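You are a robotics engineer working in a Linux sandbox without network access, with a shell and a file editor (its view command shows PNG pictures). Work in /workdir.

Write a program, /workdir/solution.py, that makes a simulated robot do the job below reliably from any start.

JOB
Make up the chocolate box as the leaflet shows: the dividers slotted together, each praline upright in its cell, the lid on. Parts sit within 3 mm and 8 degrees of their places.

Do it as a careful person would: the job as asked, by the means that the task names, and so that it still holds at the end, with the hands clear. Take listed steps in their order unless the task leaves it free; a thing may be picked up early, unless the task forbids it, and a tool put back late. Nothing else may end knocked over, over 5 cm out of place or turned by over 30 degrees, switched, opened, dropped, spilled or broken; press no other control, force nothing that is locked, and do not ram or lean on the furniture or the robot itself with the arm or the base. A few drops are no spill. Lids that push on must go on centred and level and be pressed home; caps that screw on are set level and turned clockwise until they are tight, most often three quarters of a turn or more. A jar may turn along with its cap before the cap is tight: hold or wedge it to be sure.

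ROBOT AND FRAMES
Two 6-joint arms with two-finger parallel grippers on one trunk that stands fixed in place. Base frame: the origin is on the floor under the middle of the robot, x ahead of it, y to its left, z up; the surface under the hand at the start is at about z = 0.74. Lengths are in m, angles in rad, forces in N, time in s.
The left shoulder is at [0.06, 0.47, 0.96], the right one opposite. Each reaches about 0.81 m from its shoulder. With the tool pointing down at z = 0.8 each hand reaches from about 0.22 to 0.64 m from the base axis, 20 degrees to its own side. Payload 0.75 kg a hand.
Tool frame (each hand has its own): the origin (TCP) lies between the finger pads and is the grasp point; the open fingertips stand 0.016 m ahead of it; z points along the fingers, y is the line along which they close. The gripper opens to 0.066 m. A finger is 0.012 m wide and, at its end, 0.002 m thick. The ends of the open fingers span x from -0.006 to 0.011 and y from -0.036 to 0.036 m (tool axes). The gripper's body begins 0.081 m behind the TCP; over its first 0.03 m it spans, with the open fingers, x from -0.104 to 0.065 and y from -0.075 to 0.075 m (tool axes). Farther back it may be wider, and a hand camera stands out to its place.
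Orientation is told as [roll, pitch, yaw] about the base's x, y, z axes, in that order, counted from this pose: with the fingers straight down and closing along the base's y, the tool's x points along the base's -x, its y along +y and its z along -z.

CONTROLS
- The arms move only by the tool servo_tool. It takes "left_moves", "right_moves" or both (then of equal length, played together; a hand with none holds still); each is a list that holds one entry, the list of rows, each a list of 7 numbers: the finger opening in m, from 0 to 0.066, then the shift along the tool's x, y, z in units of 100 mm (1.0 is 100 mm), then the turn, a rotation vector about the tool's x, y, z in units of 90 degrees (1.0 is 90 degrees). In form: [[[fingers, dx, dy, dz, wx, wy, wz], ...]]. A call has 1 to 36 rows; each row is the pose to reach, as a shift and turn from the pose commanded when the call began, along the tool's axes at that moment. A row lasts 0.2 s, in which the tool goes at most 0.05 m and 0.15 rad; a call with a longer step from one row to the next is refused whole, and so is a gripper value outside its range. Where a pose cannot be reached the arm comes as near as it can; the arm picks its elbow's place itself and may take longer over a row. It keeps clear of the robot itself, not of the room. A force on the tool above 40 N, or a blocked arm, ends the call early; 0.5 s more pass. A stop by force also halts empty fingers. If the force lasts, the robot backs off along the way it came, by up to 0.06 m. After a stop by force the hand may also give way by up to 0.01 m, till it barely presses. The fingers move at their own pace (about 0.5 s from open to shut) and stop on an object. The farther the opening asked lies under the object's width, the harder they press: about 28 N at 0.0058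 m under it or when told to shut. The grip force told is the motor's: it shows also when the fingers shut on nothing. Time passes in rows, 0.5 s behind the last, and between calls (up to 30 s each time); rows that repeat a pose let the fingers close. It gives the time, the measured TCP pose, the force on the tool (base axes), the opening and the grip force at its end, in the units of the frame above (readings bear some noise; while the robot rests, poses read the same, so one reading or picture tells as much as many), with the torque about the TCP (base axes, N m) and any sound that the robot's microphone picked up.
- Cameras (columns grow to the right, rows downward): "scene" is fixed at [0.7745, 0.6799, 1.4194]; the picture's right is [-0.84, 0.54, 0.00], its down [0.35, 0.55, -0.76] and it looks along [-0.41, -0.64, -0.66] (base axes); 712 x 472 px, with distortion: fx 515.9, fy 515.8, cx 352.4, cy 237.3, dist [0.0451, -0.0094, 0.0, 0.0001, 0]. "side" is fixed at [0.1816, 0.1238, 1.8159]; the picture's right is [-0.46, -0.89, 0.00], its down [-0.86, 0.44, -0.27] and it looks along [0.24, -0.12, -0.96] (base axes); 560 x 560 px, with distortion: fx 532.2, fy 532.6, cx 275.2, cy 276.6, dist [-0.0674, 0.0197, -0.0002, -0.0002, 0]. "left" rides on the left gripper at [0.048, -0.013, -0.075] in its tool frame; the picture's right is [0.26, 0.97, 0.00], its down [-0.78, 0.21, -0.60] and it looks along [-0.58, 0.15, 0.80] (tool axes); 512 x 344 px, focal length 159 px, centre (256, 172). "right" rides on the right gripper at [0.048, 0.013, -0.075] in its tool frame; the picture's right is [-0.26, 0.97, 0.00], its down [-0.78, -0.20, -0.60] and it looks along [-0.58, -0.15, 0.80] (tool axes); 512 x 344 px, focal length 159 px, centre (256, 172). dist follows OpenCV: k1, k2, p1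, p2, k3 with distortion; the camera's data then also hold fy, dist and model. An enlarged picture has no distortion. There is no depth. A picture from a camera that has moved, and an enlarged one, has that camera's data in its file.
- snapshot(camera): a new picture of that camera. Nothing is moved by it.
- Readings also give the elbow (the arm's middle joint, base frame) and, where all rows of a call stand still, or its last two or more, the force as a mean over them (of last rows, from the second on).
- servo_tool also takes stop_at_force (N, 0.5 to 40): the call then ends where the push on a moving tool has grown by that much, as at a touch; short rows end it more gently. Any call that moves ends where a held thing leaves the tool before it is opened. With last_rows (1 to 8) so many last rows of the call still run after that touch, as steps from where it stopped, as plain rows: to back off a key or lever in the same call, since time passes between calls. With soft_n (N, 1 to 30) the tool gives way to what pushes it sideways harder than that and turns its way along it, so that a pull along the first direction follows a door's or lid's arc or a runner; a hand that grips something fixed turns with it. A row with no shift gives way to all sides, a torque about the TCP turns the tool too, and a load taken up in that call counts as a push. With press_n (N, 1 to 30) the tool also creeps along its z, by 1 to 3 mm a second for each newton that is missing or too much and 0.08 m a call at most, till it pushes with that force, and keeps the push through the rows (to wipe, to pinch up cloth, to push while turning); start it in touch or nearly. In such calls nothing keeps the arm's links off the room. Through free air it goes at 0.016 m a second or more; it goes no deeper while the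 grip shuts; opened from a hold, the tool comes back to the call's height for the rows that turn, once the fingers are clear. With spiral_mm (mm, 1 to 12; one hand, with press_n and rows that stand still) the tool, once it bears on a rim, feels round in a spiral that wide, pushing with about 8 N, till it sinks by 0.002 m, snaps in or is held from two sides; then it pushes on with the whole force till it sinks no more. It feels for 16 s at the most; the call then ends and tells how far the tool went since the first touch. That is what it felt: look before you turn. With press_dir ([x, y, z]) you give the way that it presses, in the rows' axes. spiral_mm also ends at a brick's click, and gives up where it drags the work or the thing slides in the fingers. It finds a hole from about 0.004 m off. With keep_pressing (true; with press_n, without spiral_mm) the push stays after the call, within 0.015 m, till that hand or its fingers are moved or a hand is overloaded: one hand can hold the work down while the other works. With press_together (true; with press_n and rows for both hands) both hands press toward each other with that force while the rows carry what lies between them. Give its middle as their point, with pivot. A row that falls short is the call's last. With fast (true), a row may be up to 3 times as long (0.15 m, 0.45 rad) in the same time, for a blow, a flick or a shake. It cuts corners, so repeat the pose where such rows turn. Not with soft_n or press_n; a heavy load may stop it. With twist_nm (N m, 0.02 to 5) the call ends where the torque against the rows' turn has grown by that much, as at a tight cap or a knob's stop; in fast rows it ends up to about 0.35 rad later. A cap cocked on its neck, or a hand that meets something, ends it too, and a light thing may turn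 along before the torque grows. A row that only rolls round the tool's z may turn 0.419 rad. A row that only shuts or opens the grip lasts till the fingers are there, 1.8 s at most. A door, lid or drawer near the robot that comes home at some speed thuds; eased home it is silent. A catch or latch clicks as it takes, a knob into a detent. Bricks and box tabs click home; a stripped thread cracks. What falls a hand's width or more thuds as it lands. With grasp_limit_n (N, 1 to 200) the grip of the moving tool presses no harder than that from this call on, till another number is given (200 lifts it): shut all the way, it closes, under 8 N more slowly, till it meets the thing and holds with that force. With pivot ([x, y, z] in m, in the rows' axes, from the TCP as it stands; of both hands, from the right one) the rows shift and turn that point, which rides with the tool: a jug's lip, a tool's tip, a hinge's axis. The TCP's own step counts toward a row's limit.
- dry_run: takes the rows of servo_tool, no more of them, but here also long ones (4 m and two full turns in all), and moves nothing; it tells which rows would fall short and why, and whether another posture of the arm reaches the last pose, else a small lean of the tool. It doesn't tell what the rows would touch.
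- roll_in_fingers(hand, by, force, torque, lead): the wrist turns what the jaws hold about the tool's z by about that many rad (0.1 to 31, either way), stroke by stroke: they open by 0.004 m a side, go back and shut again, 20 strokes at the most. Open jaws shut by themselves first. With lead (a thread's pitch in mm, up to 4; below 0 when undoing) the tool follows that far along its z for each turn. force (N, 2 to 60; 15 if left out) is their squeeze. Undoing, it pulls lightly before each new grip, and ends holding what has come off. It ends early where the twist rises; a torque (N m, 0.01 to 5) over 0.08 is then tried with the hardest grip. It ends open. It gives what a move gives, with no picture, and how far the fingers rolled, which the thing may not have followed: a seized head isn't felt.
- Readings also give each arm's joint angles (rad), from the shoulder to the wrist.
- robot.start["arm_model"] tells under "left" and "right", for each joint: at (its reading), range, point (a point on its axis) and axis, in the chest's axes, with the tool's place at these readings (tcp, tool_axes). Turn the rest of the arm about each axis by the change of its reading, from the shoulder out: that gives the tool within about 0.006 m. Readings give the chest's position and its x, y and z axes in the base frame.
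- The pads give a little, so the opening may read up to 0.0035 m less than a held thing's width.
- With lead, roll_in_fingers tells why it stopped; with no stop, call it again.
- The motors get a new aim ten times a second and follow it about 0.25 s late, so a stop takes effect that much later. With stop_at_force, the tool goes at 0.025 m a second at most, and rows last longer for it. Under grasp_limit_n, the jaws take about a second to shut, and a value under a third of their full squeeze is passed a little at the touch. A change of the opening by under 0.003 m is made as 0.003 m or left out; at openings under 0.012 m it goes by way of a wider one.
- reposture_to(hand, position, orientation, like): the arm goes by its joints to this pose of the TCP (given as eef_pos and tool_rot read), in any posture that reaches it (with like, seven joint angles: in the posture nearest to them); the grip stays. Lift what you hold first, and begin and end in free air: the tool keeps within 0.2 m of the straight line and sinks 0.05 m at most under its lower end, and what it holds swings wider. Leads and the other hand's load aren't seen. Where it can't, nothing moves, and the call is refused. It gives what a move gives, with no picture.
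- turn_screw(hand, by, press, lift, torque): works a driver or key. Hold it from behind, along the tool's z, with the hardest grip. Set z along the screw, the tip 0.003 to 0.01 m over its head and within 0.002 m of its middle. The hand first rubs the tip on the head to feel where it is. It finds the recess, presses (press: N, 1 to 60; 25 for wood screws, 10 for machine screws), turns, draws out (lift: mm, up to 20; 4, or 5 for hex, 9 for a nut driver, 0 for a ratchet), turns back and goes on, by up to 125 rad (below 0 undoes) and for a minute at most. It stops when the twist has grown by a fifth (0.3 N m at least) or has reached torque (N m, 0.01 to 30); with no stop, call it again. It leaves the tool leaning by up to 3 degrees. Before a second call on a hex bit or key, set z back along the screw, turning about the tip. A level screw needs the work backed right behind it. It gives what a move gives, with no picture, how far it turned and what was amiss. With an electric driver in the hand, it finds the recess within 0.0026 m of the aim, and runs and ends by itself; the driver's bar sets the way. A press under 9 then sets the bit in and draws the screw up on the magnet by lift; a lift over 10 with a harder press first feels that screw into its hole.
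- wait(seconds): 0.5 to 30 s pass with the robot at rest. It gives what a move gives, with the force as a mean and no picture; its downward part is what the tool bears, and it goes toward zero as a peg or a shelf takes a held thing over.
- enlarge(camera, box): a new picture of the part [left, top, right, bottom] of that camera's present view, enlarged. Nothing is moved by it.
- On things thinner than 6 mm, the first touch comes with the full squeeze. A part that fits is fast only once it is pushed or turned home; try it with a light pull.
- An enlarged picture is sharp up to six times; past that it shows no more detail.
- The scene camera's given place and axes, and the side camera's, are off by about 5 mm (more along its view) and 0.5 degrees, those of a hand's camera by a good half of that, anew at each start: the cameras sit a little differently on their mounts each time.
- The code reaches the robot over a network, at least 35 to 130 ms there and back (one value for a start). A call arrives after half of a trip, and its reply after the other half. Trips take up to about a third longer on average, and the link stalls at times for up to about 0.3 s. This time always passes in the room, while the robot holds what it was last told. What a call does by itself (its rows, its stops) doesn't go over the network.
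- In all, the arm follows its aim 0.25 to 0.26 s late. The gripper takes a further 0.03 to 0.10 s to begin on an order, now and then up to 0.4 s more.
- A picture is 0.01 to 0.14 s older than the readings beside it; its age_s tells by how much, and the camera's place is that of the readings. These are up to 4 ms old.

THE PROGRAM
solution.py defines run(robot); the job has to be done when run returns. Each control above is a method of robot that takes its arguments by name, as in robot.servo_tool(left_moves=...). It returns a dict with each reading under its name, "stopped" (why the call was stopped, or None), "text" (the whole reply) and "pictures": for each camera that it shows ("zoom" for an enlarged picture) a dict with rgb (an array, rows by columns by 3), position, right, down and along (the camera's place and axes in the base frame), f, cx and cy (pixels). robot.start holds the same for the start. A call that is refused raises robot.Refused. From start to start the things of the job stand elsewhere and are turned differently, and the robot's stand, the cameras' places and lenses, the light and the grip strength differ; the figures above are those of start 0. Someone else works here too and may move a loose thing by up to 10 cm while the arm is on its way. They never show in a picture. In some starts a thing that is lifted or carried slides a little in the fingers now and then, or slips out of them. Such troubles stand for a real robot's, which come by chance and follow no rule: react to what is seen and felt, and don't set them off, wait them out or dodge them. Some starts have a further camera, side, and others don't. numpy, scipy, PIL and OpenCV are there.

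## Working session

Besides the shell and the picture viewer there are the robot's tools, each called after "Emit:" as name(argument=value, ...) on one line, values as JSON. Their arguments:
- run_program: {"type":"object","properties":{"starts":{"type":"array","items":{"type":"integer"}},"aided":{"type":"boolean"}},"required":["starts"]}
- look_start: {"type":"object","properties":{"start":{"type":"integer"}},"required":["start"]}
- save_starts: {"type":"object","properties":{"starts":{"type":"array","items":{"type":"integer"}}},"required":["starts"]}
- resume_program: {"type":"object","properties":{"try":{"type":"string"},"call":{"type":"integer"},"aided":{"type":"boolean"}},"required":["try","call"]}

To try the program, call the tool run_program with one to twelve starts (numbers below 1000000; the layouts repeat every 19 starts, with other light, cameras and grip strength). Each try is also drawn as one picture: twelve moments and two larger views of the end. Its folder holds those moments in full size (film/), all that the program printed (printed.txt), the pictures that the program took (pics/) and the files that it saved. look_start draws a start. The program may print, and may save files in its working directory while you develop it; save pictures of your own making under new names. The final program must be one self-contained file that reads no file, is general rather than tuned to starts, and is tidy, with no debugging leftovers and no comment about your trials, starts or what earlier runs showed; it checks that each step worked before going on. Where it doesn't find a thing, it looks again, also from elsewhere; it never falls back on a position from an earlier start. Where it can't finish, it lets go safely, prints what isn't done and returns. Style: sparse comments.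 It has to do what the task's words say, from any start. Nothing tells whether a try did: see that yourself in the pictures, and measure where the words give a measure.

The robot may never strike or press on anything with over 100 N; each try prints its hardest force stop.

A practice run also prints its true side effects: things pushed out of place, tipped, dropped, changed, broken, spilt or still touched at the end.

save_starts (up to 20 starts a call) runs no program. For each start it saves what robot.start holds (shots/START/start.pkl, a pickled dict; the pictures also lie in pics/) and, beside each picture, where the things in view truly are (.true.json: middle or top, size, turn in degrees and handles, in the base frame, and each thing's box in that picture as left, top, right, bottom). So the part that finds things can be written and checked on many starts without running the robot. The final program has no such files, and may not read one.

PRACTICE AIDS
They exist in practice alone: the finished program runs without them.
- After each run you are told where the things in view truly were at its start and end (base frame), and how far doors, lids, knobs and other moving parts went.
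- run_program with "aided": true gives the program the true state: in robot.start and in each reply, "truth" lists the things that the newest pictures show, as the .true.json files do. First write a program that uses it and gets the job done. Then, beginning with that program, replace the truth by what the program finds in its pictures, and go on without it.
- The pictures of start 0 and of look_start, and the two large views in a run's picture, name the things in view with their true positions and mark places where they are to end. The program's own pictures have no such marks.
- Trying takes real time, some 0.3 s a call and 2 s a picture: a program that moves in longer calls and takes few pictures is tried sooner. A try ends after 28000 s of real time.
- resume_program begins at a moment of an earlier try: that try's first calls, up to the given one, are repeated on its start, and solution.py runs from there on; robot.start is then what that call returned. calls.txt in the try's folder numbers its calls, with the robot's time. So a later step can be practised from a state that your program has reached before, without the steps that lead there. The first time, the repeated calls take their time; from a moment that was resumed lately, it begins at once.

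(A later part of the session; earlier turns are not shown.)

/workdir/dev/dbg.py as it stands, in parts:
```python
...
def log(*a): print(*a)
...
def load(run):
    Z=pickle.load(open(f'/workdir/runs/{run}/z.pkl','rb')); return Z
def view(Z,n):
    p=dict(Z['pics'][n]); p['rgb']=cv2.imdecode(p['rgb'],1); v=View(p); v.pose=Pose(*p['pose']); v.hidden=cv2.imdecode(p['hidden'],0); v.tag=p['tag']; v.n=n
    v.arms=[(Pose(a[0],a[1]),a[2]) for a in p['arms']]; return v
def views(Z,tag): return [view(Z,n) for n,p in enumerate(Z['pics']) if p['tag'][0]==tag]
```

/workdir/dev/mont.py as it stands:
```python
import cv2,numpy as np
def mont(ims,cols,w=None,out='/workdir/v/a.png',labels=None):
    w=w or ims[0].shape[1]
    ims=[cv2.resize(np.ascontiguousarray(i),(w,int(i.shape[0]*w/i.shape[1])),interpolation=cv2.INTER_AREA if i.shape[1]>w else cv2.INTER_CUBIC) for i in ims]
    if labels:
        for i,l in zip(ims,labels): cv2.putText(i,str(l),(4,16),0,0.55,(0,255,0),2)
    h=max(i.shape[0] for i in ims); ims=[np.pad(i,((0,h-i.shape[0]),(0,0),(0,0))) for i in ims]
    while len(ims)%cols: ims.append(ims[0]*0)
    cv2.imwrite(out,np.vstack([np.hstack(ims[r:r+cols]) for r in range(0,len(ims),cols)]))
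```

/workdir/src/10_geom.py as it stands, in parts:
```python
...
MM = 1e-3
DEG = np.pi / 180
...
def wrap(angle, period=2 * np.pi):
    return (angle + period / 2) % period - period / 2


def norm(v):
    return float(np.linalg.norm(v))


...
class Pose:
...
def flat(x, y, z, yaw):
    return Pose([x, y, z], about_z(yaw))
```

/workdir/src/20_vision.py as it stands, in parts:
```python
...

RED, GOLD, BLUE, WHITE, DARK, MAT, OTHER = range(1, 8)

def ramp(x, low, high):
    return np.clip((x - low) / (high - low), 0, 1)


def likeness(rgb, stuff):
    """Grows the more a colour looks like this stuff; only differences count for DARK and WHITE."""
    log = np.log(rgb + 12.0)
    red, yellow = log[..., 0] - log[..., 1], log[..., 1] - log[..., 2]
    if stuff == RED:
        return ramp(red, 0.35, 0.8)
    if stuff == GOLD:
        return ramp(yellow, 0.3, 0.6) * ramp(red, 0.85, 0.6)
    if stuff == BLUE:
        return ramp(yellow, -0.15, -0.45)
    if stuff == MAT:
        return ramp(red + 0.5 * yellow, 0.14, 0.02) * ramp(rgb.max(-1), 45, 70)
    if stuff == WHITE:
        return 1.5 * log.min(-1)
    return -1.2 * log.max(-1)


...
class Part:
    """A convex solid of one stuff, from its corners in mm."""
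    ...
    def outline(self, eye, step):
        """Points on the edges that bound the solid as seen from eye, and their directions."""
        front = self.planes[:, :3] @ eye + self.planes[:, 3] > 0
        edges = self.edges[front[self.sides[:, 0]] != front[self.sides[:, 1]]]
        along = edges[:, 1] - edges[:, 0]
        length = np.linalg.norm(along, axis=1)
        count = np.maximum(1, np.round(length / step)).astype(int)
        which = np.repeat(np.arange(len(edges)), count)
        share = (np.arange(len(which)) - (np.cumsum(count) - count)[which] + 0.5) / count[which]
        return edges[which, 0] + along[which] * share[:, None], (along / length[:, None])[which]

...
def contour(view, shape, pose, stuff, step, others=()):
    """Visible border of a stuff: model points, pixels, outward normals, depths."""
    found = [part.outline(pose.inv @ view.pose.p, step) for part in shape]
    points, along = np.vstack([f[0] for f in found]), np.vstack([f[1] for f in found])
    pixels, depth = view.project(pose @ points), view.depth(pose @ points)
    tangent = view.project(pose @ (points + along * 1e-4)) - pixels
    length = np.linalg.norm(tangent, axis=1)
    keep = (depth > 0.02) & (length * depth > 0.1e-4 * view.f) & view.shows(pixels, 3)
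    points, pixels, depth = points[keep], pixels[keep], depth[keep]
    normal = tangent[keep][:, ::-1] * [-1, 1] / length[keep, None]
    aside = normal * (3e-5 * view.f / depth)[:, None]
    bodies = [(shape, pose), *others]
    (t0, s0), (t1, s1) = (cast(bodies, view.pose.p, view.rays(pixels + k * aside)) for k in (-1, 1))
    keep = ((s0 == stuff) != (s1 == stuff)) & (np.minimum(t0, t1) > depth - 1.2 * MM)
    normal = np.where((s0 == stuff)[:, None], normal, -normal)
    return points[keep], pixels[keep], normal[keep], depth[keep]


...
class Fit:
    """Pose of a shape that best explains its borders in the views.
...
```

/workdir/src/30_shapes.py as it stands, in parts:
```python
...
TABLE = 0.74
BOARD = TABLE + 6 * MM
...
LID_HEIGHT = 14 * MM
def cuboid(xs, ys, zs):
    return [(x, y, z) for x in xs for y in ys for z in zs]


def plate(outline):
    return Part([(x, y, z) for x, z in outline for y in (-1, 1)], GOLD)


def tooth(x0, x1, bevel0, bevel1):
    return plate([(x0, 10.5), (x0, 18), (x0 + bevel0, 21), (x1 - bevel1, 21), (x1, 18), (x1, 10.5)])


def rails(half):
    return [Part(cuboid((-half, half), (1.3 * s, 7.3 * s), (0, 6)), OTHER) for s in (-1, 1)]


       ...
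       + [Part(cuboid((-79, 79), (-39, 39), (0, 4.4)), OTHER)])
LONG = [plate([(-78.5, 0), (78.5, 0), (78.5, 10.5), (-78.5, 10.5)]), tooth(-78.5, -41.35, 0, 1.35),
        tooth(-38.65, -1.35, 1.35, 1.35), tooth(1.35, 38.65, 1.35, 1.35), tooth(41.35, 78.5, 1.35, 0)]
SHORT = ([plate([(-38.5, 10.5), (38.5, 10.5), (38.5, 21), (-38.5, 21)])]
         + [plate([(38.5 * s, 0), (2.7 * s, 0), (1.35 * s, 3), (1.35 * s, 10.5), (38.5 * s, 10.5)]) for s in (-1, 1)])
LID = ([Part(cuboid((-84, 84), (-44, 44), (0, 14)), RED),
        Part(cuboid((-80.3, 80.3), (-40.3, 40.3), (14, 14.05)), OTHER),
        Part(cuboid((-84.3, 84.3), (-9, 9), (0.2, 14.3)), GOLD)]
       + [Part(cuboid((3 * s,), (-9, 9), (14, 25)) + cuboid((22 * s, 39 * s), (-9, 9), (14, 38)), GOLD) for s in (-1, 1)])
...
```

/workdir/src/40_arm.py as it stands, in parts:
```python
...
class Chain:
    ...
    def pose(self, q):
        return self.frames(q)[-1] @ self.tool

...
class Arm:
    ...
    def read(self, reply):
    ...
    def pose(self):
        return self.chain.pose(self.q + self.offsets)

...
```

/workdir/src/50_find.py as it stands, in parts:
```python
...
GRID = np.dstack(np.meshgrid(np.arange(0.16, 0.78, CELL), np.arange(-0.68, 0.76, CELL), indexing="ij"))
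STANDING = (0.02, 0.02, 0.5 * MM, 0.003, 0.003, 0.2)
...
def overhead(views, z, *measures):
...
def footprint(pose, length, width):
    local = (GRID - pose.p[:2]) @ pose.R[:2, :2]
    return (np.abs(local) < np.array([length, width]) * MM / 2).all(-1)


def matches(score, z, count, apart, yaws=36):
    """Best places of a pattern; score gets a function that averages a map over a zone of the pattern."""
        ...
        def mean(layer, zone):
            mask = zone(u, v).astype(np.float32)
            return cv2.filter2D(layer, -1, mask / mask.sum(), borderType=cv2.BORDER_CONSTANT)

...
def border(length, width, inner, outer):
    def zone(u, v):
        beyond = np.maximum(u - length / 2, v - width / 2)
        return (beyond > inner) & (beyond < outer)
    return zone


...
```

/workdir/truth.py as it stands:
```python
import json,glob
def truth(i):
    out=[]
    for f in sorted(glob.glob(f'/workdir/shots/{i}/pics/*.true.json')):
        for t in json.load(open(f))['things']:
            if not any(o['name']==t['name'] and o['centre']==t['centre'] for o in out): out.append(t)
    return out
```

Emit:
run_program(starts=[19,21,23,24,25,27,30,31], aided=true)

```text
start 19: the program ran to its end; ended at 183 s after 152 calls; force stops 0; side effects: none; picture: runs/009_start19/film.png
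truly, at the start (base frame, m): chocolate box middle [0.457, 0.015, 0.755], turned -112.0 degrees; long divider middle [0.558, 0.287, 0.756], turned -102.0 degrees; short divider middle [0.507, 0.38, 0.756], turned -102.0 degrees; short divider middle [0.482, 0.263, 0.756], turned -102.0 degrees; short divider middle [0.416, 0.267, 0.756], turned -102.0 degrees; red praline middle [0.374, -0.179, 0.756], turned -118.0 degrees; gold praline middle [0.29, -0.151, 0.753], turned -178.0 degrees; blue praline middle [0.31, -0.217, 0.757], turned -153.0 degrees; white praline middle [0.507, -0.338, 0.756], turned 77.0 degrees; blue praline middle [0.583, -0.221, 0.757], turned -34.0 degrees; white praline middle [0.521, -0.279, 0.756], turned 93.0 degrees; gold praline middle [0.326, -0.328, 0.756], turned 179.0 degrees; red praline middle [0.418, -0.289, 0.756], turned 136.0 degrees; chocolate box lid middle [0.354, 0.351, 0.765], turned -102.0 degrees; chocolate box parts board middle [0.456, -0.265, 0.743], turned -77.0 degrees; chocolate box parts board middle [0.45, 0.331, 0.746], turned -102.0 degrees
truly, at the end (base frame, m): chocolate box middle [0.457, 0.015, 0.755], turned -112.0 degrees; long divider middle [0.558, 0.287, 0.756], turned -102.0 degrees; short divider middle [0.507, 0.38, 0.756], turned -102.0 degrees; short divider middle [0.482, 0.263, 0.756], turned -102.0 degrees; short divider middle [0.416, 0.267, 0.756], turned -102.0 degrees; red praline middle [0.374, -0.179, 0.756], turned -118.0 degrees; gold praline middle [0.29, -0.151, 0.753], turned -178.0 degrees; blue praline middle [0.31, -0.217, 0.757], turned -153.0 degrees; white praline middle [0.507, -0.338, 0.756], turned 77.0 degrees; blue praline middle [0.583, -0.221, 0.757], turned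 -34.0 degrees; white praline middle [0.521, -0.279, 0.756], turned 93.0 degrees; gold praline middle [0.326, -0.328, 0.756], turned 179.0 degrees; red praline middle [0.418, -0.289, 0.756], turned 136.0 degrees; chocolate box lid middle [0.354, 0.351, 0.765], turned -102.0 degrees; chocolate box parts board middle [0.45, 0.331, 0.746], turned -102.0 degrees; chocolate box parts board middle [0.456, -0.265, 0.743], turned -77.0 degrees
box <[459.9  13.3 740. ] [ 0.  0. 68.]> [0.457, 0.015, 0.755] -112.0 [array([ 0.44, -0.04,  0.13, -0.52, -1.38, -0.75]), array([-0.09, -0.24,  0.42, -0.51, -0.69,  1.42])] t 40.0 []

start 21: the program ran to its end; ended at 172 s after 151 calls; force stops 0; side effects: none; picture: runs/009_start21/film.png
truly, at the start (base frame, m): chocolate box middle [0.465, 0.044, 0.755], turned -91.0 degrees; long divider middle [0.55, 0.292, 0.756], turned -90.0 degrees; short divider middle [0.48, 0.372, 0.756], turned -90.0 degrees; short divider middle [0.479, 0.252, 0.756], turned -90.0 degrees; short divider middle [0.414, 0.243, 0.756], turned -90.0 degrees; red praline middle [0.318, -0.335, 0.756], turned 123.0 degrees; gold praline middle [0.449, -0.388, 0.753], turned -113.0 degrees; blue praline middle [0.52, -0.281, 0.757], turned -40.0 degrees; white praline middle [0.332, -0.274, 0.756], turned 103.0 degrees; blue praline middle [0.396, -0.355, 0.757], turned -33.0 degrees; white praline middle [0.313, -0.232, 0.756], turned -174.0 degrees; gold praline middle [0.435, -0.196, 0.756], turned -34.0 degrees; red praline middle [0.586, -0.277, 0.756], turned 94.0 degrees; chocolate box lid middle [0.312, 0.249, 0.764], turned 93.0 degrees; chocolate box parts board middle [0.448, -0.24, 0.743], turned -90.0 degrees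; chocolate box leaflet middle [0.722, -0.006, 0.873], turned -91.0 degrees
truly, at the end (base frame, m): chocolate box middle [0.465, 0.044, 0.755], turned -91.0 degrees; long divider middle [0.55, 0.292, 0.756], turned -90.0 degrees; short divider middle [0.48, 0.372, 0.756], turned -90.0 degrees; short divider middle [0.479, 0.252, 0.756], turned -90.0 degrees; short divider middle [0.414, 0.243, 0.756], turned -90.0 degrees; red praline middle [0.318, -0.335, 0.756], turned 123.0 degrees; gold praline middle [0.449, -0.388, 0.753], turned -113.0 degrees; blue praline middle [0.52, -0.281, 0.757], turned -40.0 degrees; white praline middle [0.332, -0.274, 0.756], turned 103.0 degrees; blue praline middle [0.396, -0.355, 0.757], turned -33.0 degrees; white praline middle [0.313, -0.232, 0.756], turned -174.0 degrees; gold praline middle [0.435, -0.196, 0.756], turned -34.0 degrees; red praline middle [0.586, -0.277, 0.756], turned 94.0 degrees; chocolate box lid middle [0.312, 0.249, 0.764], turned 93.0 degrees; chocolate box parts board middle [0.435, 0.313, 0.746], turned -90.0 degrees; chocolate box parts board middle [0.448, -0.24, 0.743], turned -90.0 degrees
box <[459.7  45.  740. ] [ 0.   0.  89.5]> [0.465, 0.044, 0.755] -91.0 [array([ 0.53,  0.01,  0.04, -1.34,  1.2 , -0.6 ]), array([-0.07,  0.04, -0.11,  0.51,  1.37, -1.77])] t 36.8 []

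start 23: the program ran to its end; ended at 187 s after 162 calls; force stops 0; side effects: none; picture: runs/009_start23/film.png
truly, at the start (base frame, m): chocolate box middle [0.498, 0.15, 0.755], turned 138.0 degrees; long divider middle [0.539, 0.391, 0.756], turned -93.0 degrees; short divider middle [0.473, 0.474, 0.756], turned -93.0 degrees; short divider middle [0.467, 0.354, 0.756], turned -93.0 degrees; short divider middle [0.402, 0.348, 0.756], turned -93.0 degrees; red praline middle [0.33, -0.011, 0.756], turned 171.0 degrees; gold praline middle [0.404, -0.213, 0.756], turned -50.0 degrees; blue praline middle [0.594, -0.226, 0.757], turned 154.0 degrees; white praline middle [0.414, -0.277, 0.756], turned -54.0 degrees; blue praline middle [0.459, -0.21, 0.757], turned -151.0 degrees; white praline middle [0.39, -0.005, 0.756], turned 64.0 degrees; gold praline middle [0.595, -0.165, 0.756], turned 29.0 degrees; red praline middle [0.544, -0.14, 0.756], turned 108.0 degrees; chocolate box lid middle [0.363, 0.488, 0.765], turned -29.0 degrees; chocolate box parts board middle [0.459, -0.148, 0.743], turned -97.0 degrees; chocolate box parts board middle [0.425, 0.417, 0.746], turned -93.0 degrees
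truly, at the end (base frame, m): chocolate box middle [0.498, 0.15, 0.755], turned 138.0 degrees; long divider middle [0.539, 0.391, 0.756], turned -93.0 degrees; short divider middle [0.473, 0.474, 0.756], turned -93.0 degrees; short divider middle [0.467, 0.354, 0.756], turned -93.0 degrees; short divider middle [0.402, 0.348, 0.756], turned -93.0 degrees; red praline middle [0.33, -0.011, 0.756], turned 171.0 degrees; gold praline middle [0.404, -0.213, 0.756], turned -50.0 degrees; blue praline middle [0.594, -0.226, 0.757], turned 154.0 degrees; white praline middle [0.414, -0.277, 0.756], turned -54.0 degrees; blue praline middle [0.459, -0.21, 0.757], turned -151.0 degrees; white praline middle [0.39, -0.005, 0.756], turned 64.0 degrees; gold praline middle [0.595, -0.165, 0.756], turned 29.0 degrees; red praline middle [0.544, -0.14, 0.756], turned 108.0 degrees; chocolate box lid middle [0.363, 0.488, 0.765], turned -29.0 degrees; chocolate box parts board middle [0.425, 0.417, 0.746], turned -93.0 degrees; chocolate box leaflet middle [0.745, 0.18, 0.873], turned -90.0 degrees
box <[491.4 153.6 740. ] [  0.    0.  138.7]> [0.498, 0.15, 0.755] 138.0 [array([-1.06, -0.12,  0.05,  1.36,  3.42, -3.82]), array([ 0.61,  0.12, -0.2 , -0.34,  0.56,  3.05])] t 36.3 []

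start 24: the program ran to its end; ended at 179 s after 149 calls; force stops 0; side effects: none; picture: runs/009_start24/film.png
truly, at the start (base frame, m): chocolate box middle [0.491, 0.096, 0.755], turned -26.0 degrees; long divider middle [0.572, 0.341, 0.756], turned -87.0 degrees; short divider middle [0.497, 0.417, 0.756], turned -87.0 degrees; short divider middle [0.504, 0.297, 0.756], turned -87.0 degrees; short divider middle [0.44, 0.284, 0.756], turned -87.0 degrees; red praline middle [0.36, -0.317, 0.756], turned -16.0 degrees; gold praline middle [0.561, -0.235, 0.756], turned -120.0 degrees; blue praline middle [0.465, -0.129, 0.757], turned 67.0 degrees; white praline middle [0.597, -0.033, 0.75], turned 165.0 degrees; blue praline middle [0.448, -0.336, 0.757], turned 11.0 degrees; white praline middle [0.573, -0.172, 0.756], turned 21.0 degrees; gold praline middle [0.467, -0.278, 0.756], turned -116.0 degrees; red praline middle [0.3, -0.325, 0.756], turned -123.0 degrees; chocolate box lid middle [0.374, 0.418, 0.765], turned -174.0 degrees; chocolate box parts board middle [0.443, -0.208, 0.743], turned -91.0 degrees
truly, at the end (base frame, m): chocolate box middle [0.491, 0.096, 0.755], turned -26.0 degrees; long divider middle [0.572, 0.341, 0.756], turned -87.0 degrees; short divider middle [0.497, 0.417, 0.756], turned -87.0 degrees; short divider middle [0.504, 0.297, 0.756], turned -87.0 degrees; short divider middle [0.44, 0.284, 0.756], turned -87.0 degrees; red praline middle [0.36, -0.317, 0.756], turned -16.0 degrees; gold praline middle [0.561, -0.235, 0.756], turned -120.0 degrees; blue praline middle [0.465, -0.129, 0.757], turned 67.0 degrees; white praline middle [0.597, -0.033, 0.75], turned 165.0 degrees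; blue praline middle [0.448, -0.336, 0.757], turned 11.0 degrees; white praline middle [0.573, -0.172, 0.756], turned 21.0 degrees; gold praline middle [0.467, -0.278, 0.756], turned -116.0 degrees; red praline middle [0.3, -0.325, 0.756], turned -123.0 degrees; chocolate box lid middle [0.374, 0.418, 0.765], turned -174.0 degrees; chocolate box parts board middle [0.456, 0.355, 0.746], turned -87.0 degrees; chocolate box parts board middle [0.443, -0.208, 0.743], turned -91.0 degrees
box <[489.   95.5 740. ] [  0.    0.  153.9]> [0.491, 0.096, 0.755] -26.0 [array([ 1.42,  0.34, -0.4 , -3.89,  0.47,  0.16]), array([-1.29, -0.17,  0.23,  3.25,  1.09, -0.86])] t 37.7 []

start 25: the program ran to its end; ended at 276 s after 242 calls; force stops 0; side effects: none; picture: runs/009_start25/film.png
truly, at the start (base frame, m): chocolate box middle [0.502, 0.14, 0.755], turned -114.0 degrees; long divider middle [0.613, 0.37, 0.756], turned -90.0 degrees; short divider middle [0.543, 0.45, 0.756], turned -90.0 degrees; short divider middle [0.543, 0.33, 0.756], turned -90.0 degrees; short divider middle [0.478, 0.32, 0.756], turned -90.0 degrees; red praline middle [0.537, -0.17, 0.756], turned 89.0 degrees; gold praline middle [0.356, -0.039, 0.753], turned -109.0 degrees; blue praline middle [0.339, -0.269, 0.755], turned 108.0 degrees; white praline middle [0.6, -0.213, 0.756], turned -158.0 degrees; blue praline middle [0.362, -0.186, 0.757], turned -68.0 degrees; white praline middle [0.46, -0.158, 0.756], turned -105.0 degrees; gold praline middle [0.659, -0.154, 0.753], turned 170.0 degrees; red praline middle [0.483, -0.337, 0.754], turned -6.0 degrees; chocolate box lid middle [0.399, 0.379, 0.765], turned 91.0 degrees; chocolate box parts board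 middle [0.498, -0.19, 0.743], turned -90.0 degrees
truly, at the end (base frame, m): chocolate box middle [0.579, 0.091, 0.755], turned -115.0 degrees; long divider middle [0.613, 0.37, 0.756], turned -90.0 degrees; short divider middle [0.543, 0.45, 0.756], turned -90.0 degrees; short divider middle [0.543, 0.33, 0.756], turned -90.0 degrees; short divider middle [0.478, 0.32, 0.756], turned -90.0 degrees; red praline middle [0.537, -0.17, 0.756], turned 89.0 degrees; gold praline middle [0.356, -0.039, 0.753], turned -109.0 degrees; blue praline middle [0.339, -0.269, 0.755], turned 108.0 degrees; white praline middle [0.6, -0.213, 0.756], turned -158.0 degrees; blue praline middle [0.362, -0.186, 0.757], turned -68.0 degrees; white praline middle [0.46, -0.158, 0.756], turned -105.0 degrees; gold praline middle [0.659, -0.154, 0.753], turned 170.0 degrees; red praline middle [0.483, -0.337, 0.754], turned -6.0 degrees; chocolate box lid middle [0.399, 0.379, 0.765], turned 91.0 degrees; chocolate box parts board middle [0.498, 0.39, 0.746], turned -90.0 degrees; chocolate box parts board middle [0.498, -0.19, 0.743], turned -90.0 degrees
box <[570.1 100.5 740. ] [ 0.   0.  65.7]> [0.502, 0.14, 0.755] -114.0 [array([-0.72, -0.06,  0.19, -0.11,  3.81, -1.93]), array([ 1.48, -0.13,  0.14, -0.89, -1.04,  0.45])] t 135.9 []

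start 27: the program ran to its end; ended at 179 s after 150 calls; force stops 0; side effects: none; picture: runs/009_start27/film.png
truly, at the start (base frame, m): chocolate box middle [0.507, 0.097, 0.755], turned -91.0 degrees; long divider middle [0.557, 0.42, 0.756], turned -80.0 degrees; short divider middle [0.475, 0.487, 0.756], turned -80.0 degrees; short divider middle [0.495, 0.368, 0.756], turned -80.0 degrees; short divider middle [0.433, 0.348, 0.756], turned -80.0 degrees; red praline middle [0.596, -0.017, 0.754], turned 32.0 degrees; gold praline middle [0.523, -0.171, 0.756], turned 20.0 degrees; blue praline middle [0.292, -0.057, 0.757], turned 137.0 degrees; white praline middle [0.322, -0.096, 0.756], turned -87.0 degrees; blue praline middle [0.568, -0.212, 0.757], turned 167.0 degrees; white praline middle [0.325, -0.231, 0.756], turned 178.0 degrees; gold praline middle [0.366, -0.046, 0.756], turned -95.0 degrees; red praline middle [0.393, -0.205, 0.756], turned 65.0 degrees; chocolate box lid middle [0.364, 0.332, 0.765], turned 91.0 degrees; chocolate box parts board middle [0.453, -0.168, 0.743], turned -83.0 degrees; chocolate box parts board middle [0.441, 0.42, 0.746], turned -80.0 degrees
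truly, at the end (base frame, m): chocolate box middle [0.507, 0.097, 0.755], turned -91.0 degrees; long divider middle [0.557, 0.42, 0.756], turned -80.0 degrees; short divider middle [0.475, 0.487, 0.756], turned -80.0 degrees; short divider middle [0.495, 0.368, 0.756], turned -80.0 degrees; short divider middle [0.433, 0.348, 0.756], turned -80.0 degrees; red praline middle [0.596, -0.017, 0.754], turned 32.0 degrees; gold praline middle [0.523, -0.171, 0.756], turned 20.0 degrees; blue praline middle [0.292, -0.057, 0.757], turned 137.0 degrees; white praline middle [0.322, -0.096, 0.756], turned -87.0 degrees; blue praline middle [0.568, -0.212, 0.757], turned 167.0 degrees; white praline middle [0.325, -0.231, 0.756], turned 178.0 degrees; gold praline middle [0.366, -0.046, 0.756], turned -95.0 degrees; red praline middle [0.393, -0.205, 0.756], turned 65.0 degrees; chocolate box lid middle [0.364, 0.332, 0.765], turned 91.0 degrees; chocolate box parts board middle [0.441, 0.42, 0.746], turned -80.0 degrees; chocolate box parts board middle [0.453, -0.168, 0.743], turned -83.0 degrees
box <[509.8  95.  740. ] [ 0.   0.  88.5]> [0.507, 0.097, 0.755] -91.0 [array([-0.56, -0.2 ,  0.26,  1.55, -1.22,  0.17]), array([ 0.66,  0.04, -0.1 , -1.67, -0.75,  3.6 ])] t 36.9 []

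start 30: the program ran to its end; ended at 186 s after 151 calls; force stops 0; side effects: none; picture: runs/009_start30/film.png
truly, at the start (base frame, m): chocolate box middle [0.428, 0.139, 0.755], turned -126.0 degrees; long divider middle [0.517, 0.431, 0.756], turned -79.0 degrees; short divider middle [0.433, 0.496, 0.756], turned -79.0 degrees; short divider middle [0.455, 0.378, 0.756], turned -79.0 degrees; short divider middle [0.393, 0.356, 0.756], turned -79.0 degrees; red praline middle [0.558, 0.011, 0.754], turned -88.0 degrees; gold praline middle [0.312, -0.265, 0.756], turned -143.0 degrees; blue praline middle [0.399, -0.248, 0.757], turned 4.0 degrees; white praline middle [0.31, -0.035, 0.756], turned 141.0 degrees; blue praline middle [0.363, -0.205, 0.757], turned -176.0 degrees; white praline middle [0.473, -0.224, 0.756], turned -6.0 degrees; gold praline middle [0.472, -0.013, 0.756], turned 63.0 degrees; red praline middle [0.274, -0.144, 0.756], turned 13.0 degrees; chocolate box lid middle [0.303, 0.51, 0.765], turned 91.0 degrees; chocolate box parts board middle [0.407, -0.141, 0.743], turned -88.0 degrees; chocolate box parts board middle [0.4, 0.429, 0.746], turned -79.0 degrees
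truly, at the end (base frame, m): chocolate box middle [0.428, 0.139, 0.755], turned -126.0 degrees; long divider middle [0.517, 0.431, 0.756], turned -79.0 degrees; short divider middle [0.433, 0.496, 0.756], turned -79.0 degrees; short divider middle [0.455, 0.378, 0.756], turned -79.0 degrees; short divider middle [0.393, 0.356, 0.756], turned -79.0 degrees; red praline middle [0.558, 0.011, 0.754], turned -88.0 degrees; gold praline middle [0.312, -0.265, 0.756], turned -143.0 degrees; blue praline middle [0.399, -0.248, 0.757], turned 4.0 degrees; white praline middle [0.31, -0.035, 0.756], turned 141.0 degrees; blue praline middle [0.363, -0.205, 0.757], turned -176.0 degrees; white praline middle [0.473, -0.224, 0.756], turned -6.0 degrees; gold praline middle [0.472, -0.013, 0.756], turned 63.0 degrees; red praline middle [0.274, -0.144, 0.756], turned 13.0 degrees; chocolate box lid middle [0.303, 0.51, 0.765], turned 91.0 degrees; chocolate box parts board middle [0.4, 0.429, 0.746], turned -79.0 degrees; chocolate box leaflet middle [0.717, 0.215, 0.873], turned -95.0 degrees
box <[430.1 141.9 740. ] [ 0.   0.  54.5]> [0.428, 0.139, 0.755] -126.0 [array([-0.29, -0.19,  0.22, -0.42,  0.05, -2.38]), array([-1.67, -0.36,  0.4 ,  4.48, -0.2 , -1.95])] t 37.9 []

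start 31: the program ran to its end; ended at 177 s after 153 calls; force stops 0; side effects: none; picture: runs/009_start31/film.png
truly, at the start (base frame, m): chocolate box middle [0.456, 0.142, 0.755], turned 141.0 degrees; long divider middle [0.567, 0.371, 0.756], turned -90.0 degrees; short divider middle [0.497, 0.452, 0.756], turned -90.0 degrees; short divider middle [0.497, 0.332, 0.756], turned -90.0 degrees; short divider middle [0.431, 0.322, 0.756], turned -90.0 degrees; red praline middle [0.39, -0.164, 0.756], turned 112.0 degrees; gold praline middle [0.607, -0.147, 0.752], turned 84.0 degrees; blue praline middle [0.508, -0.042, 0.757], turned 135.0 degrees; white praline middle [0.409, -0.325, 0.752], turned -66.0 degrees; blue praline middle [0.394, -0.087, 0.757], turned -176.0 degrees; white praline middle [0.548, -0.233, 0.756], turned 88.0 degrees; gold praline middle [0.481, -0.282, 0.756], turned 4.0 degrees; red praline middle [0.531, -0.087, 0.756], turned 53.0 degrees; chocolate box lid middle [0.354, 0.393, 0.765], turned -90.0 degrees; chocolate box parts board middle [0.436, -0.155, 0.743], turned -92.0 degrees; chocolate box parts board middle [0.452, 0.392, 0.746], turned -90.0 degrees
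truly, at the end (base frame, m): chocolate box middle [0.456, 0.142, 0.755], turned 141.0 degrees; long divider middle [0.567, 0.371, 0.756], turned -90.0 degrees; short divider middle [0.497, 0.452, 0.756], turned -90.0 degrees; short divider middle [0.497, 0.332, 0.756], turned -90.0 degrees; short divider middle [0.431, 0.322, 0.756], turned -90.0 degrees; red praline middle [0.39, -0.164, 0.756], turned 112.0 degrees; gold praline middle [0.607, -0.147, 0.752], turned 84.0 degrees; blue praline middle [0.508, -0.042, 0.757], turned 135.0 degrees; white praline middle [0.409, -0.325, 0.752], turned -66.0 degrees; blue praline middle [0.394, -0.087, 0.757], turned -176.0 degrees; white praline middle [0.548, -0.233, 0.756], turned 88.0 degrees; gold praline middle [0.481, -0.282, 0.756], turned 4.0 degrees; red praline middle [0.531, -0.087, 0.756], turned 53.0 degrees; chocolate box lid middle [0.354, 0.393, 0.765], turned -90.0 degrees; chocolate box parts board middle [0.452, 0.392, 0.746], turned -90.0 degrees; chocolate box parts board middle [0.436, -0.155, 0.743], turned -92.0 degrees
box <[455.5 136.9 740. ] [  0.    0.  141.2]> [0.456, 0.142, 0.755] 141.0 [array([-0.46, -0.05, -0.  ,  2.19, -0.43,  1.53]), array([-0.59, -0.26,  0.94, -0.3 ,  1.08, -1.67])] t 36.3 []
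```

```bash
cd /workdir && grep -h -A3 "^rep" runs/009_start{19,21,23}/log.txt; python3 - <<'E'
s=open('src/20_vision.py').read()
s=s.replace("RED, GOLD, BLUE, WHITE, DARK, MAT, OTHER = range(1, 8)","RED, GOLD, BLUE, WHITE, DARK, SHINE, MAT, OTHER = range(1, 9)")
s=s.replace('''    if stuff == BLUE:''','''    if stuff == SHINE:
        return likeness(rgb, GOLD) + 1.5 * log[..., 1]
    if stuff == BLUE:''')
s=s.replace("only differences count for DARK and WHITE","only differences count for SHINE, WHITE and DARK")
s=s.replace('''    keep = ((s0 == stuff) != (s1 == stuff))''','''    if stuff == GOLD:
        s0, s1 = np.where(s0 == SHINE, GOLD, s0), np.where(s1 == SHINE, GOLD, s1)
    keep = ((s0 == stuff) != (s1 == stuff))''')
s=s.replace("    found = [part.outline(pose.inv @ view.pose.p, step) for part in shape]\n","    found = [part.outline(pose.inv @ view.pose.p, step) for part in shape if stuff != SHINE or part.stuff == SHINE]\n")
s=s.replace("count = np.maximum(1, np.round(length / step)).astype(int)","count = np.maximum(np.where(length > 1.5 * MM, 2, 1), np.round(length / step)).astype(int)")
open('src/20_vision.py','w').write(s)
s=open('src/30_shapes.py').read()
a=s.index("def tooth("); b=s.index("def rails")
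s=s[:a]+'''def top_edge(x0, x1):
    return Part(cuboid((x0, x1), (-1, 1), (21, 21.02)), SHINE)


def tooth(x0, x1, bevel0, bevel1):
    return [plate([(x0, 10.5), (x0, 18), (x0 + bevel0, 21), (x1 - bevel1, 21), (x1, 18), (x1, 10.5)]),
            top_edge(x0 + bevel0, x1 - bevel1)]


'''+s[b:]
a=s.index("LONG = ["); b=s.index("         + [plate([(38.5 * s")
s=s[:a]+'''LONG = ([plate([(-78.5, 0), (78.5, 0), (78.5, 10.5), (-78.5, 10.5)])] + tooth(-78.5, -41.35, 0, 1.35)
        + tooth(-38.65, -1.35, 1.35, 1.35) + tooth(1.35, 38.65, 1.35, 1.35) + tooth(41.35, 78.5, 1.35, 0))
SHORT = ([plate([(-38.5, 10.5), (38.5, 10.5), (38.5, 21), (-38.5, 21)]), top_edge(-38.5, 38.5)]
'''+s[b:]
s=s.replace("(1.3 * s, 7.3 * s)","(1.4 * s, 9.4 * s)")
open('src/30_shapes.py','w').write(s)
E
cat >> src/50_find.py <<'E'
def lid_candidates(views):
    red, gold = overhead(views, BOARD + LID_HEIGHT, RED, GOLD)

    def score(mean):
        return np.minimum(mean(gold, ribbon) - mean(gold, lambda u, v: (u < 80) & (v > 22) & (v < 38)),
                          2 * (mean(red, border(168, 88, -4, 1)) - mean(red, border(168, 88, 15, 25))))

    return [pose for value, pose in matches(score, BOARD, 2, 0.06) if value > 0.2]


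def divider_candidates(views, length, clear):
    gold = overhead(views, BOARD + 0.016, GOLD)[0] * clear

    def score(mean):
        def strip(low, high):
            return mean(gold, lambda u, v: (u > low) & (u < high) & (v < 3.1))

        beside = mean(gold, lambda u, v: (u < length / 2) & (v > 24) & (v < 30))
        return np.minimum(strip(-1, length / 4), strip(length / 4, length / 2)) - strip(length / 2 + 2, length / 2 + 14) - beside

    return [pose for value, pose in matches(score, BOARD, 6, 0.03, 60) if value > 0.15]


def oddness(rgb):
    """How much a place differs from the ground around it."""
    ground = cv2.medianBlur(rgb.astype(np.uint8), 31) + 12.0
    change = np.log((rgb + 12.0) / ground)
    tint = np.linalg.norm(change - change.mean(-1, keepdims=True), axis=-1)
    return np.maximum.reduce([ramp(tint, 0.15, 0.3), ramp(change.mean(-1), -0.45, -0.75), ramp(change[..., 2], 0.1, 0.3)])


def praline_candidates(views, clear):
    odd = overhead(views, TABLE + 0.018, oddness)[0]

    def score(mean):
        return (mean(odd, lambda u, v: np.hypot(u, v) < 12) - 1.5 * mean(odd, lambda u, v: np.abs(np.hypot(u, v) - 21) < 2)) * clear

    return [(value,pose.p) for value, pose in matches(score, TABLE + 0.014, 14, 0.022, 1) if value > 0.2]


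def table_front(views):
    colours = np.log(np.dstack(overhead(views, TABLE, *[lambda rgb, k=k: rgb[..., k] for k in range(3)])) + 12)
    jump = np.linalg.norm(colours[2:] - colours[:-2], axis=-1)[:120, np.abs(GRID[0, :, 1]) < 0.6]
    return GRID[1 + np.percentile(jump, 35, axis=1).argmax(), 0, 0]


E
cd dev; cat > u7.py <<'E'
from dbg import *
IM=[]
for run in sorted(glob.glob('../runs/00[89]_start*')):
    Z=load(run[8:]); st=int(run.split('start')[1]); vs=views(Z,'survey'); T=truth(st%19)
    if run[8:11]=='008': continue
    t0=time.time()
    B=Pose(*Z['box']); lids=lid_candidates(vs); fx=table_front(vs)
    tr=lambda n:[flat(*t['centre'][:2],BOARD,t['yaw']*DEG) for t in T if n in t['name']]
    e=lambda P,G:'%s %.0f'%(((P.p-G.p)[:2]*1e3).round(0),np.degrees(wrap(P.yaw-G.yaw,np.pi)))
    near=lambda P,n:min(tr(n),key=lambda G:norm(G.p-P.p))
    f=Fit(vs[:7],LID,lids[0],[RED],STANDING,(6,3,2),4*MM)
    print(st,'front %.3f'%fx,'lid',len(lids),e(lids[0],tr('lid')[0]),e(f.pose,tr('lid')[0]),round(f.share,2))
    clear=~footprint(f.pose,190,110)&~footprint(B,190,110)&(GRID[...,0]>fx-.01)&(GRID[...,0]<0.70)
    for n,S,L in (('long',LONG,157),('short',SHORT,77)):
        out=[]
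        for c in divider_candidates(vs,L,clear):
            g=Fit(vs[:7],S,c,[SHINE],STANDING,(6,3,2),3*MM); out.append(e(c,near(c,n))+'>'+e(g.pose,near(c,n))+' %.2f'%g.share)
            if n=='long' and len(out)==1 or n=='short' and len(out)<4: clear&=~footprint(g.pose,L+16,44)
        print('   ',n,' | '.join(out))
    cs=praline_candidates(vs,clear)
    print('    pr',' '.join('%.2f:%.0f'%(v,1e3*min(norm((G.p-p)[:2]) for G in tr('praline'))) for v,p in cs),'t %.1f'%(time.time()-t0))
    m=overhead(vs,0.74,MAT)[0]; o=overhead(vs,0.758,oddness)[0]
    IM.append((np.dstack([m,clear*.3,o])*255).astype(np.uint8)[::-1,::-1])
mont(IM,2,w=720)
E
python3 u7.py
```

```text
rep [-0.1  -1.53 -0.63  0.23 -0.05 -0.44] 180.8
down [-0.16 -0.4   0.02  0.08  0.06 -0.65]
down [-0.12 -0.33  0.14  0.08 -0.04 -0.48]
down [-0.06 -0.31  0.05  0.07 -0.02 -0.4 ]
--
rep [ 0.26 -1.38 -0.75 -0.12  0.06  0.39] 169.2
down [-0.06 -0.2  -0.18 -0.1   0.25 -0.12]
down [-0.09 -0.25  0.03 -0.14 -0.11 -0.1 ]
down [-0.11 -0.19 -0.36 -0.05  0.15 -0.24]
--
rep [-0.16 -1.39 -0.94  0.05  0.41 -0.17] 184.5
down [-0.01 -0.27 -0.18  0.22  0.4  -0.12]
down [ 0.17 -0.31 -0.08  0.24  0.21  0.02]
down [ 0.19 -0.28 -0.07  0.27  0.17 -0.02]
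19 front 0.250 lid 2 [ 4. -1.] 2 [ 4. -2.] -0 0.65
    long [ 2. -4.] 0>[ 4. -3.] -0 0.53 | [-148.  -62.] 0>[-148.  -63.] 0 0.31 | [-132.   16.] 0>[-131.   17.] 0 0.35 | [ 6. 44.] 9>[ 8. 46.] 5 0.22 | [-12. -40.] -9>[ -9. -42.] -4 0.31 | [-82. -66.] 0>[-81. -66.] 0 0.33
    short [ 2. -3.] 0>[ 2. -3.] 0 0.59 | [ 3. -3.] 0>[ 4. -3.] 0 0.64 | [ 4. -2.] 0>[ 4. -3.] 0 0.67 | [-110. -431.] 42>[-116. -422.] 41 0.00 | [ -72. -591.] -45>[ -72. -591.] -45 0.00 | [-100. -615.] -27>[-100. -615.] -27 0.00
    pr 0.95:2 0.94:4 0.94:4 0.94:3 0.93:4 0.91:3 0.73:2 0.71:1 0.54:338 0.51:167 0.51:51 0.50:872 0.42:553 0.29:910 t 7.6
21 front 0.244 lid 2 [-4.  3.] -3 [-4.  1.] -0 0.72
    long [-6.  2.] 0>[-5.  1.] -0 0.64 | [-142.   -8.] 0>[-142.   -7.] -0 0.32 | [-142.  -86.] 0>[-140.  -88.] 2 0.35 | [-76. -78.] 0>[-76. -79.] -0 0.32 | [-78.  -2.] 3>[-75.  -3.] -0 0.43 | [-10.  46.] 6>[-6. 46.] 0 0.43
    short [-6.  1.] 0>[-6.  0.] -0 0.57 | [-5.  2.] 0>[-5.  1.] -0 0.62 | [-6.  0.] 0>[-5.  1.] -0 0.73 | [  46. -639.] 72>[  49. -630.] 76 0.12 | [  10. -625.] 69>[   7. -614.] 69 0.25 | [  22. -421.] -18>[  27. -410.] -21 0.13
    pr 0.97:6 0.93:4 0.92:4 0.92:6 0.86:5 0.81:5 0.66:75 0.65:4 0.56:8 0.53:407 0.51:938 0.45:437 0.43:81 0.39:927 t 7.7
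23 front 0.240 lid 2 [-11.   2.] -1 [-10.   1.] 1 0.55
    long [-11.  -1.] 0>[-9.  1.] 1 0.54 | [-147.  -79.] 3>[-148.  -81.] 1 0.33 | [-147.   -1.] 3>[-145.   -0.] 1 0.41 | [-81. -71.] 3>[-82. -75.] 1 0.22 | [-83.   1.] 3>[-79.   4.] 1 0.46 | [-81.  51.] -3>[-77.  51.] 1 0.45
    short [-11.  -2.] 0>[-8.  2.] 0 0.64 | [-10.   0.] 3>[-10.  -3.] 1 0.73 | [ 141. -524.] 75>[ 147. -525.] 80 0.11 | [ 107. -524.] -63>[ 100. -531.] -61 0.24 | [-11.   2.] 0>[-10.   3.] 1 0.69 | [  10. -544.] -30>[   8. -543.] -25 0.11
    pr 0.95:6 0.94:5 0.93:4 0.91:5 0.88:6 0.78:160 0.66:467 0.65:5 0.61:4 0.54:304 0.51:200 0.47:156 0.41:509 0.41:465 t 8.1
24 front 0.244 lid 2 [-2.  2.] -1 [-0.  1.] -1 0.66
    long [-1. -2.] 0>[-1.  0.] 0 0.41 | [-133.  -98.] 0>[-132.  -98.] -0 0.28 | [-137.  -20.] 0>[-135.  -21.] -1 0.33 | [ -7. -34.] -9>[ -5. -34.] -7 0.18 | [ -5. -66.] -9>[  1. -65.] -3 0.21 | [-69.  -6.] -3>[-70.  -3.] -0 0.49
    short [-4.  0.] 0>[-3.  1.] 1 0.59 | [-2. -2.] -3>[-1.  0.] 0 0.69 | [ 104. -534.] -54>[  97. -533.] -56 0.08 | [  42. -558.] -75>[  40. -552.] -75 0.07 | [ 132. -506.] -42>[ 134. -496.] -39 0.11 | [   6. -572.] -72>[   9. -578.] -67 0.22
    pr 0.98:6 0.96:6 0.94:3 0.92:5 0.86:8 0.85:5 0.73:1 0.59:179 0.49:80 0.47:247 0.45:444 0.44:380 0.40:479 0.36:260 t 7.8
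25 front 0.230 lid 2 [-13.   5.] -1 [-14.   6.] 1 0.47
    long [-15.  10.] 0>[-15.  10.] 1 0.32 | [-19. -34.] -6>[-17. -33.] -5 0.19 | [-83. 126.] 0>[-85. 128.] 1 0.25 | [-81. -72.] 0>[-82. -70.] 1 0.20 | [-147.  -10.] 0>[-148.  -10.] 1 0.23 | [-147.  -88.] 0>[-146.  -89.] 1 0.22
    short [-12.  10.] 0>[-12.  11.] 1 0.53 | [-13.  10.] 0>[-14.   7.] 1 0.54 | [-11.  12.] 0>[-12.  11.] 1 0.53 | [  95. -454.] 30>[  89. -442.] 29 0.27 | [ 119. -484.] 48>[ 122. -489.] 39 0.17 | [-130. -332.] 18>[-130. -332.] 16 0.03
    pr 0.97:9 0.92:7 0.87:9 0.81:1 0.78:9 0.74:17 0.70:6 0.63:11 0.52:126 0.28:72 0.22:559 0.22:43 0.22:130 0.21:311 t 7.9
27 front 0.252 lid 2 [ 2. -3.] -1 [ 2. -0.] 0 0.54
    long [ 2. -5.] -1>[3. 0.] -1 0.52 | [-118. -111.] -1>[-117. -112.] -0 0.16 | [-130.  -35.] -1>[-130.  -34.] -0 0.22 | [  2. -35.] -7>[  7. -39.] -2 0.33 | [-10.  41.] 5>[-6. 39.] -0 0.36 | [  8. -69.] -7>[ 12. -68.] -2 0.20
    short [ 1. -5.] -1>[ 2. -1.] -0 0.45 | [ -53. -377.] -28>[ -51. -368.] -27 0.11 | [ -71. -413.] -43>[ -73. -414.] -43 0.10 | [  73. -517.] 62>[  70. -511.] 57 0.13 | [ 111. -527.] 68>[ 118. -532.] 70 0.16 | [ 3. -6.] 2>[ 4. -7.] -0 0.56
    pr 0.97:4 0.96:5 0.95:4 0.94:4 0.90:2 0.67:5 0.62:4 0.54:90 0.52:314 0.50:536 0.48:498 0.48:415 0.47:230 0.46:378 t 7.9
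30 front 0.200 lid 2 [-1.  2.] -1 [-2.  1.] -0 0.53
    long [-1.  5.] 1>[1. 3.] -0 0.39 | [ 167. -339.] -17>[ 170. -339.] -15 0.23 | [-59. -89.] -2>[-57. -90.] -3 0.15 | [-75. -15.] 4>[-72. -13.] 3 0.26 | [-117. -109.] 1>[-118. -111.] 0 0.31 | [-133.  -31.] -2>[-134.  -32.] 0 0.33
    short [-1.  2.] 1>[-2.  3.] 0 0.73 | [-1. -2.] 1>[-0.  1.] 4 0.45 | [  75. -386.] -35>[  74. -391.] -34 0.07 | [  85. -348.] -14>[  84. -338.] -15 0.11 | [-3.  0.] 1>[-2.  2.] 3 0.43 | [ -81. -642.] -14>[ -81. -642.] -14 0.00
    pr 0.99:4 0.88:5 0.79:1 0.79:3 0.73:3 0.72:4 0.62:2 0.56:291 0.51:52 0.48:483 0.44:521 0.41:423 0.35:121 0.33:171 t 7.9
31 front 0.238 lid 2 [ 2. -5.] 0 [ 1. -3.] -1 0.66
    long [-1. -7.] 0>[ 0. -4.] -1 0.58 | [-137.  -15.] 0>[-135.  -13.] -0 0.27 | [-137.  -93.] 0>[-136.  -93.] -1 0.22 | [ -7. -39.] -9>[ -6. -38.] -6 0.20 | [-5. 39.] 6>[ 1. 37.] -0 0.37 | [-69. 115.] 0>[-68. 117.] -1 0.27
    short [-1. -4.] 0>[ 0. -4.] -1 0.51 | [-1. -6.] 0>[-0. -4.] -1 0.70 | [ 1. -2.] 0>[ 1. -4.] -0 0.65 | [  27. -622.] -57>[  24. -620.] -54 0.10 | [  59. -600.] -51>[  63. -605.] -50 0.16 | [ -7. -34.] -18>[ -9. -40.] -16 0.19
    pr 0.89:9 0.88:6 0.86:7 0.85:6 0.83:9 0.78:9 0.69:9 0.68:286 0.66:9 0.61:140 0.48:107 0.46:403 0.38:223 0.36:255 t 7.8
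```

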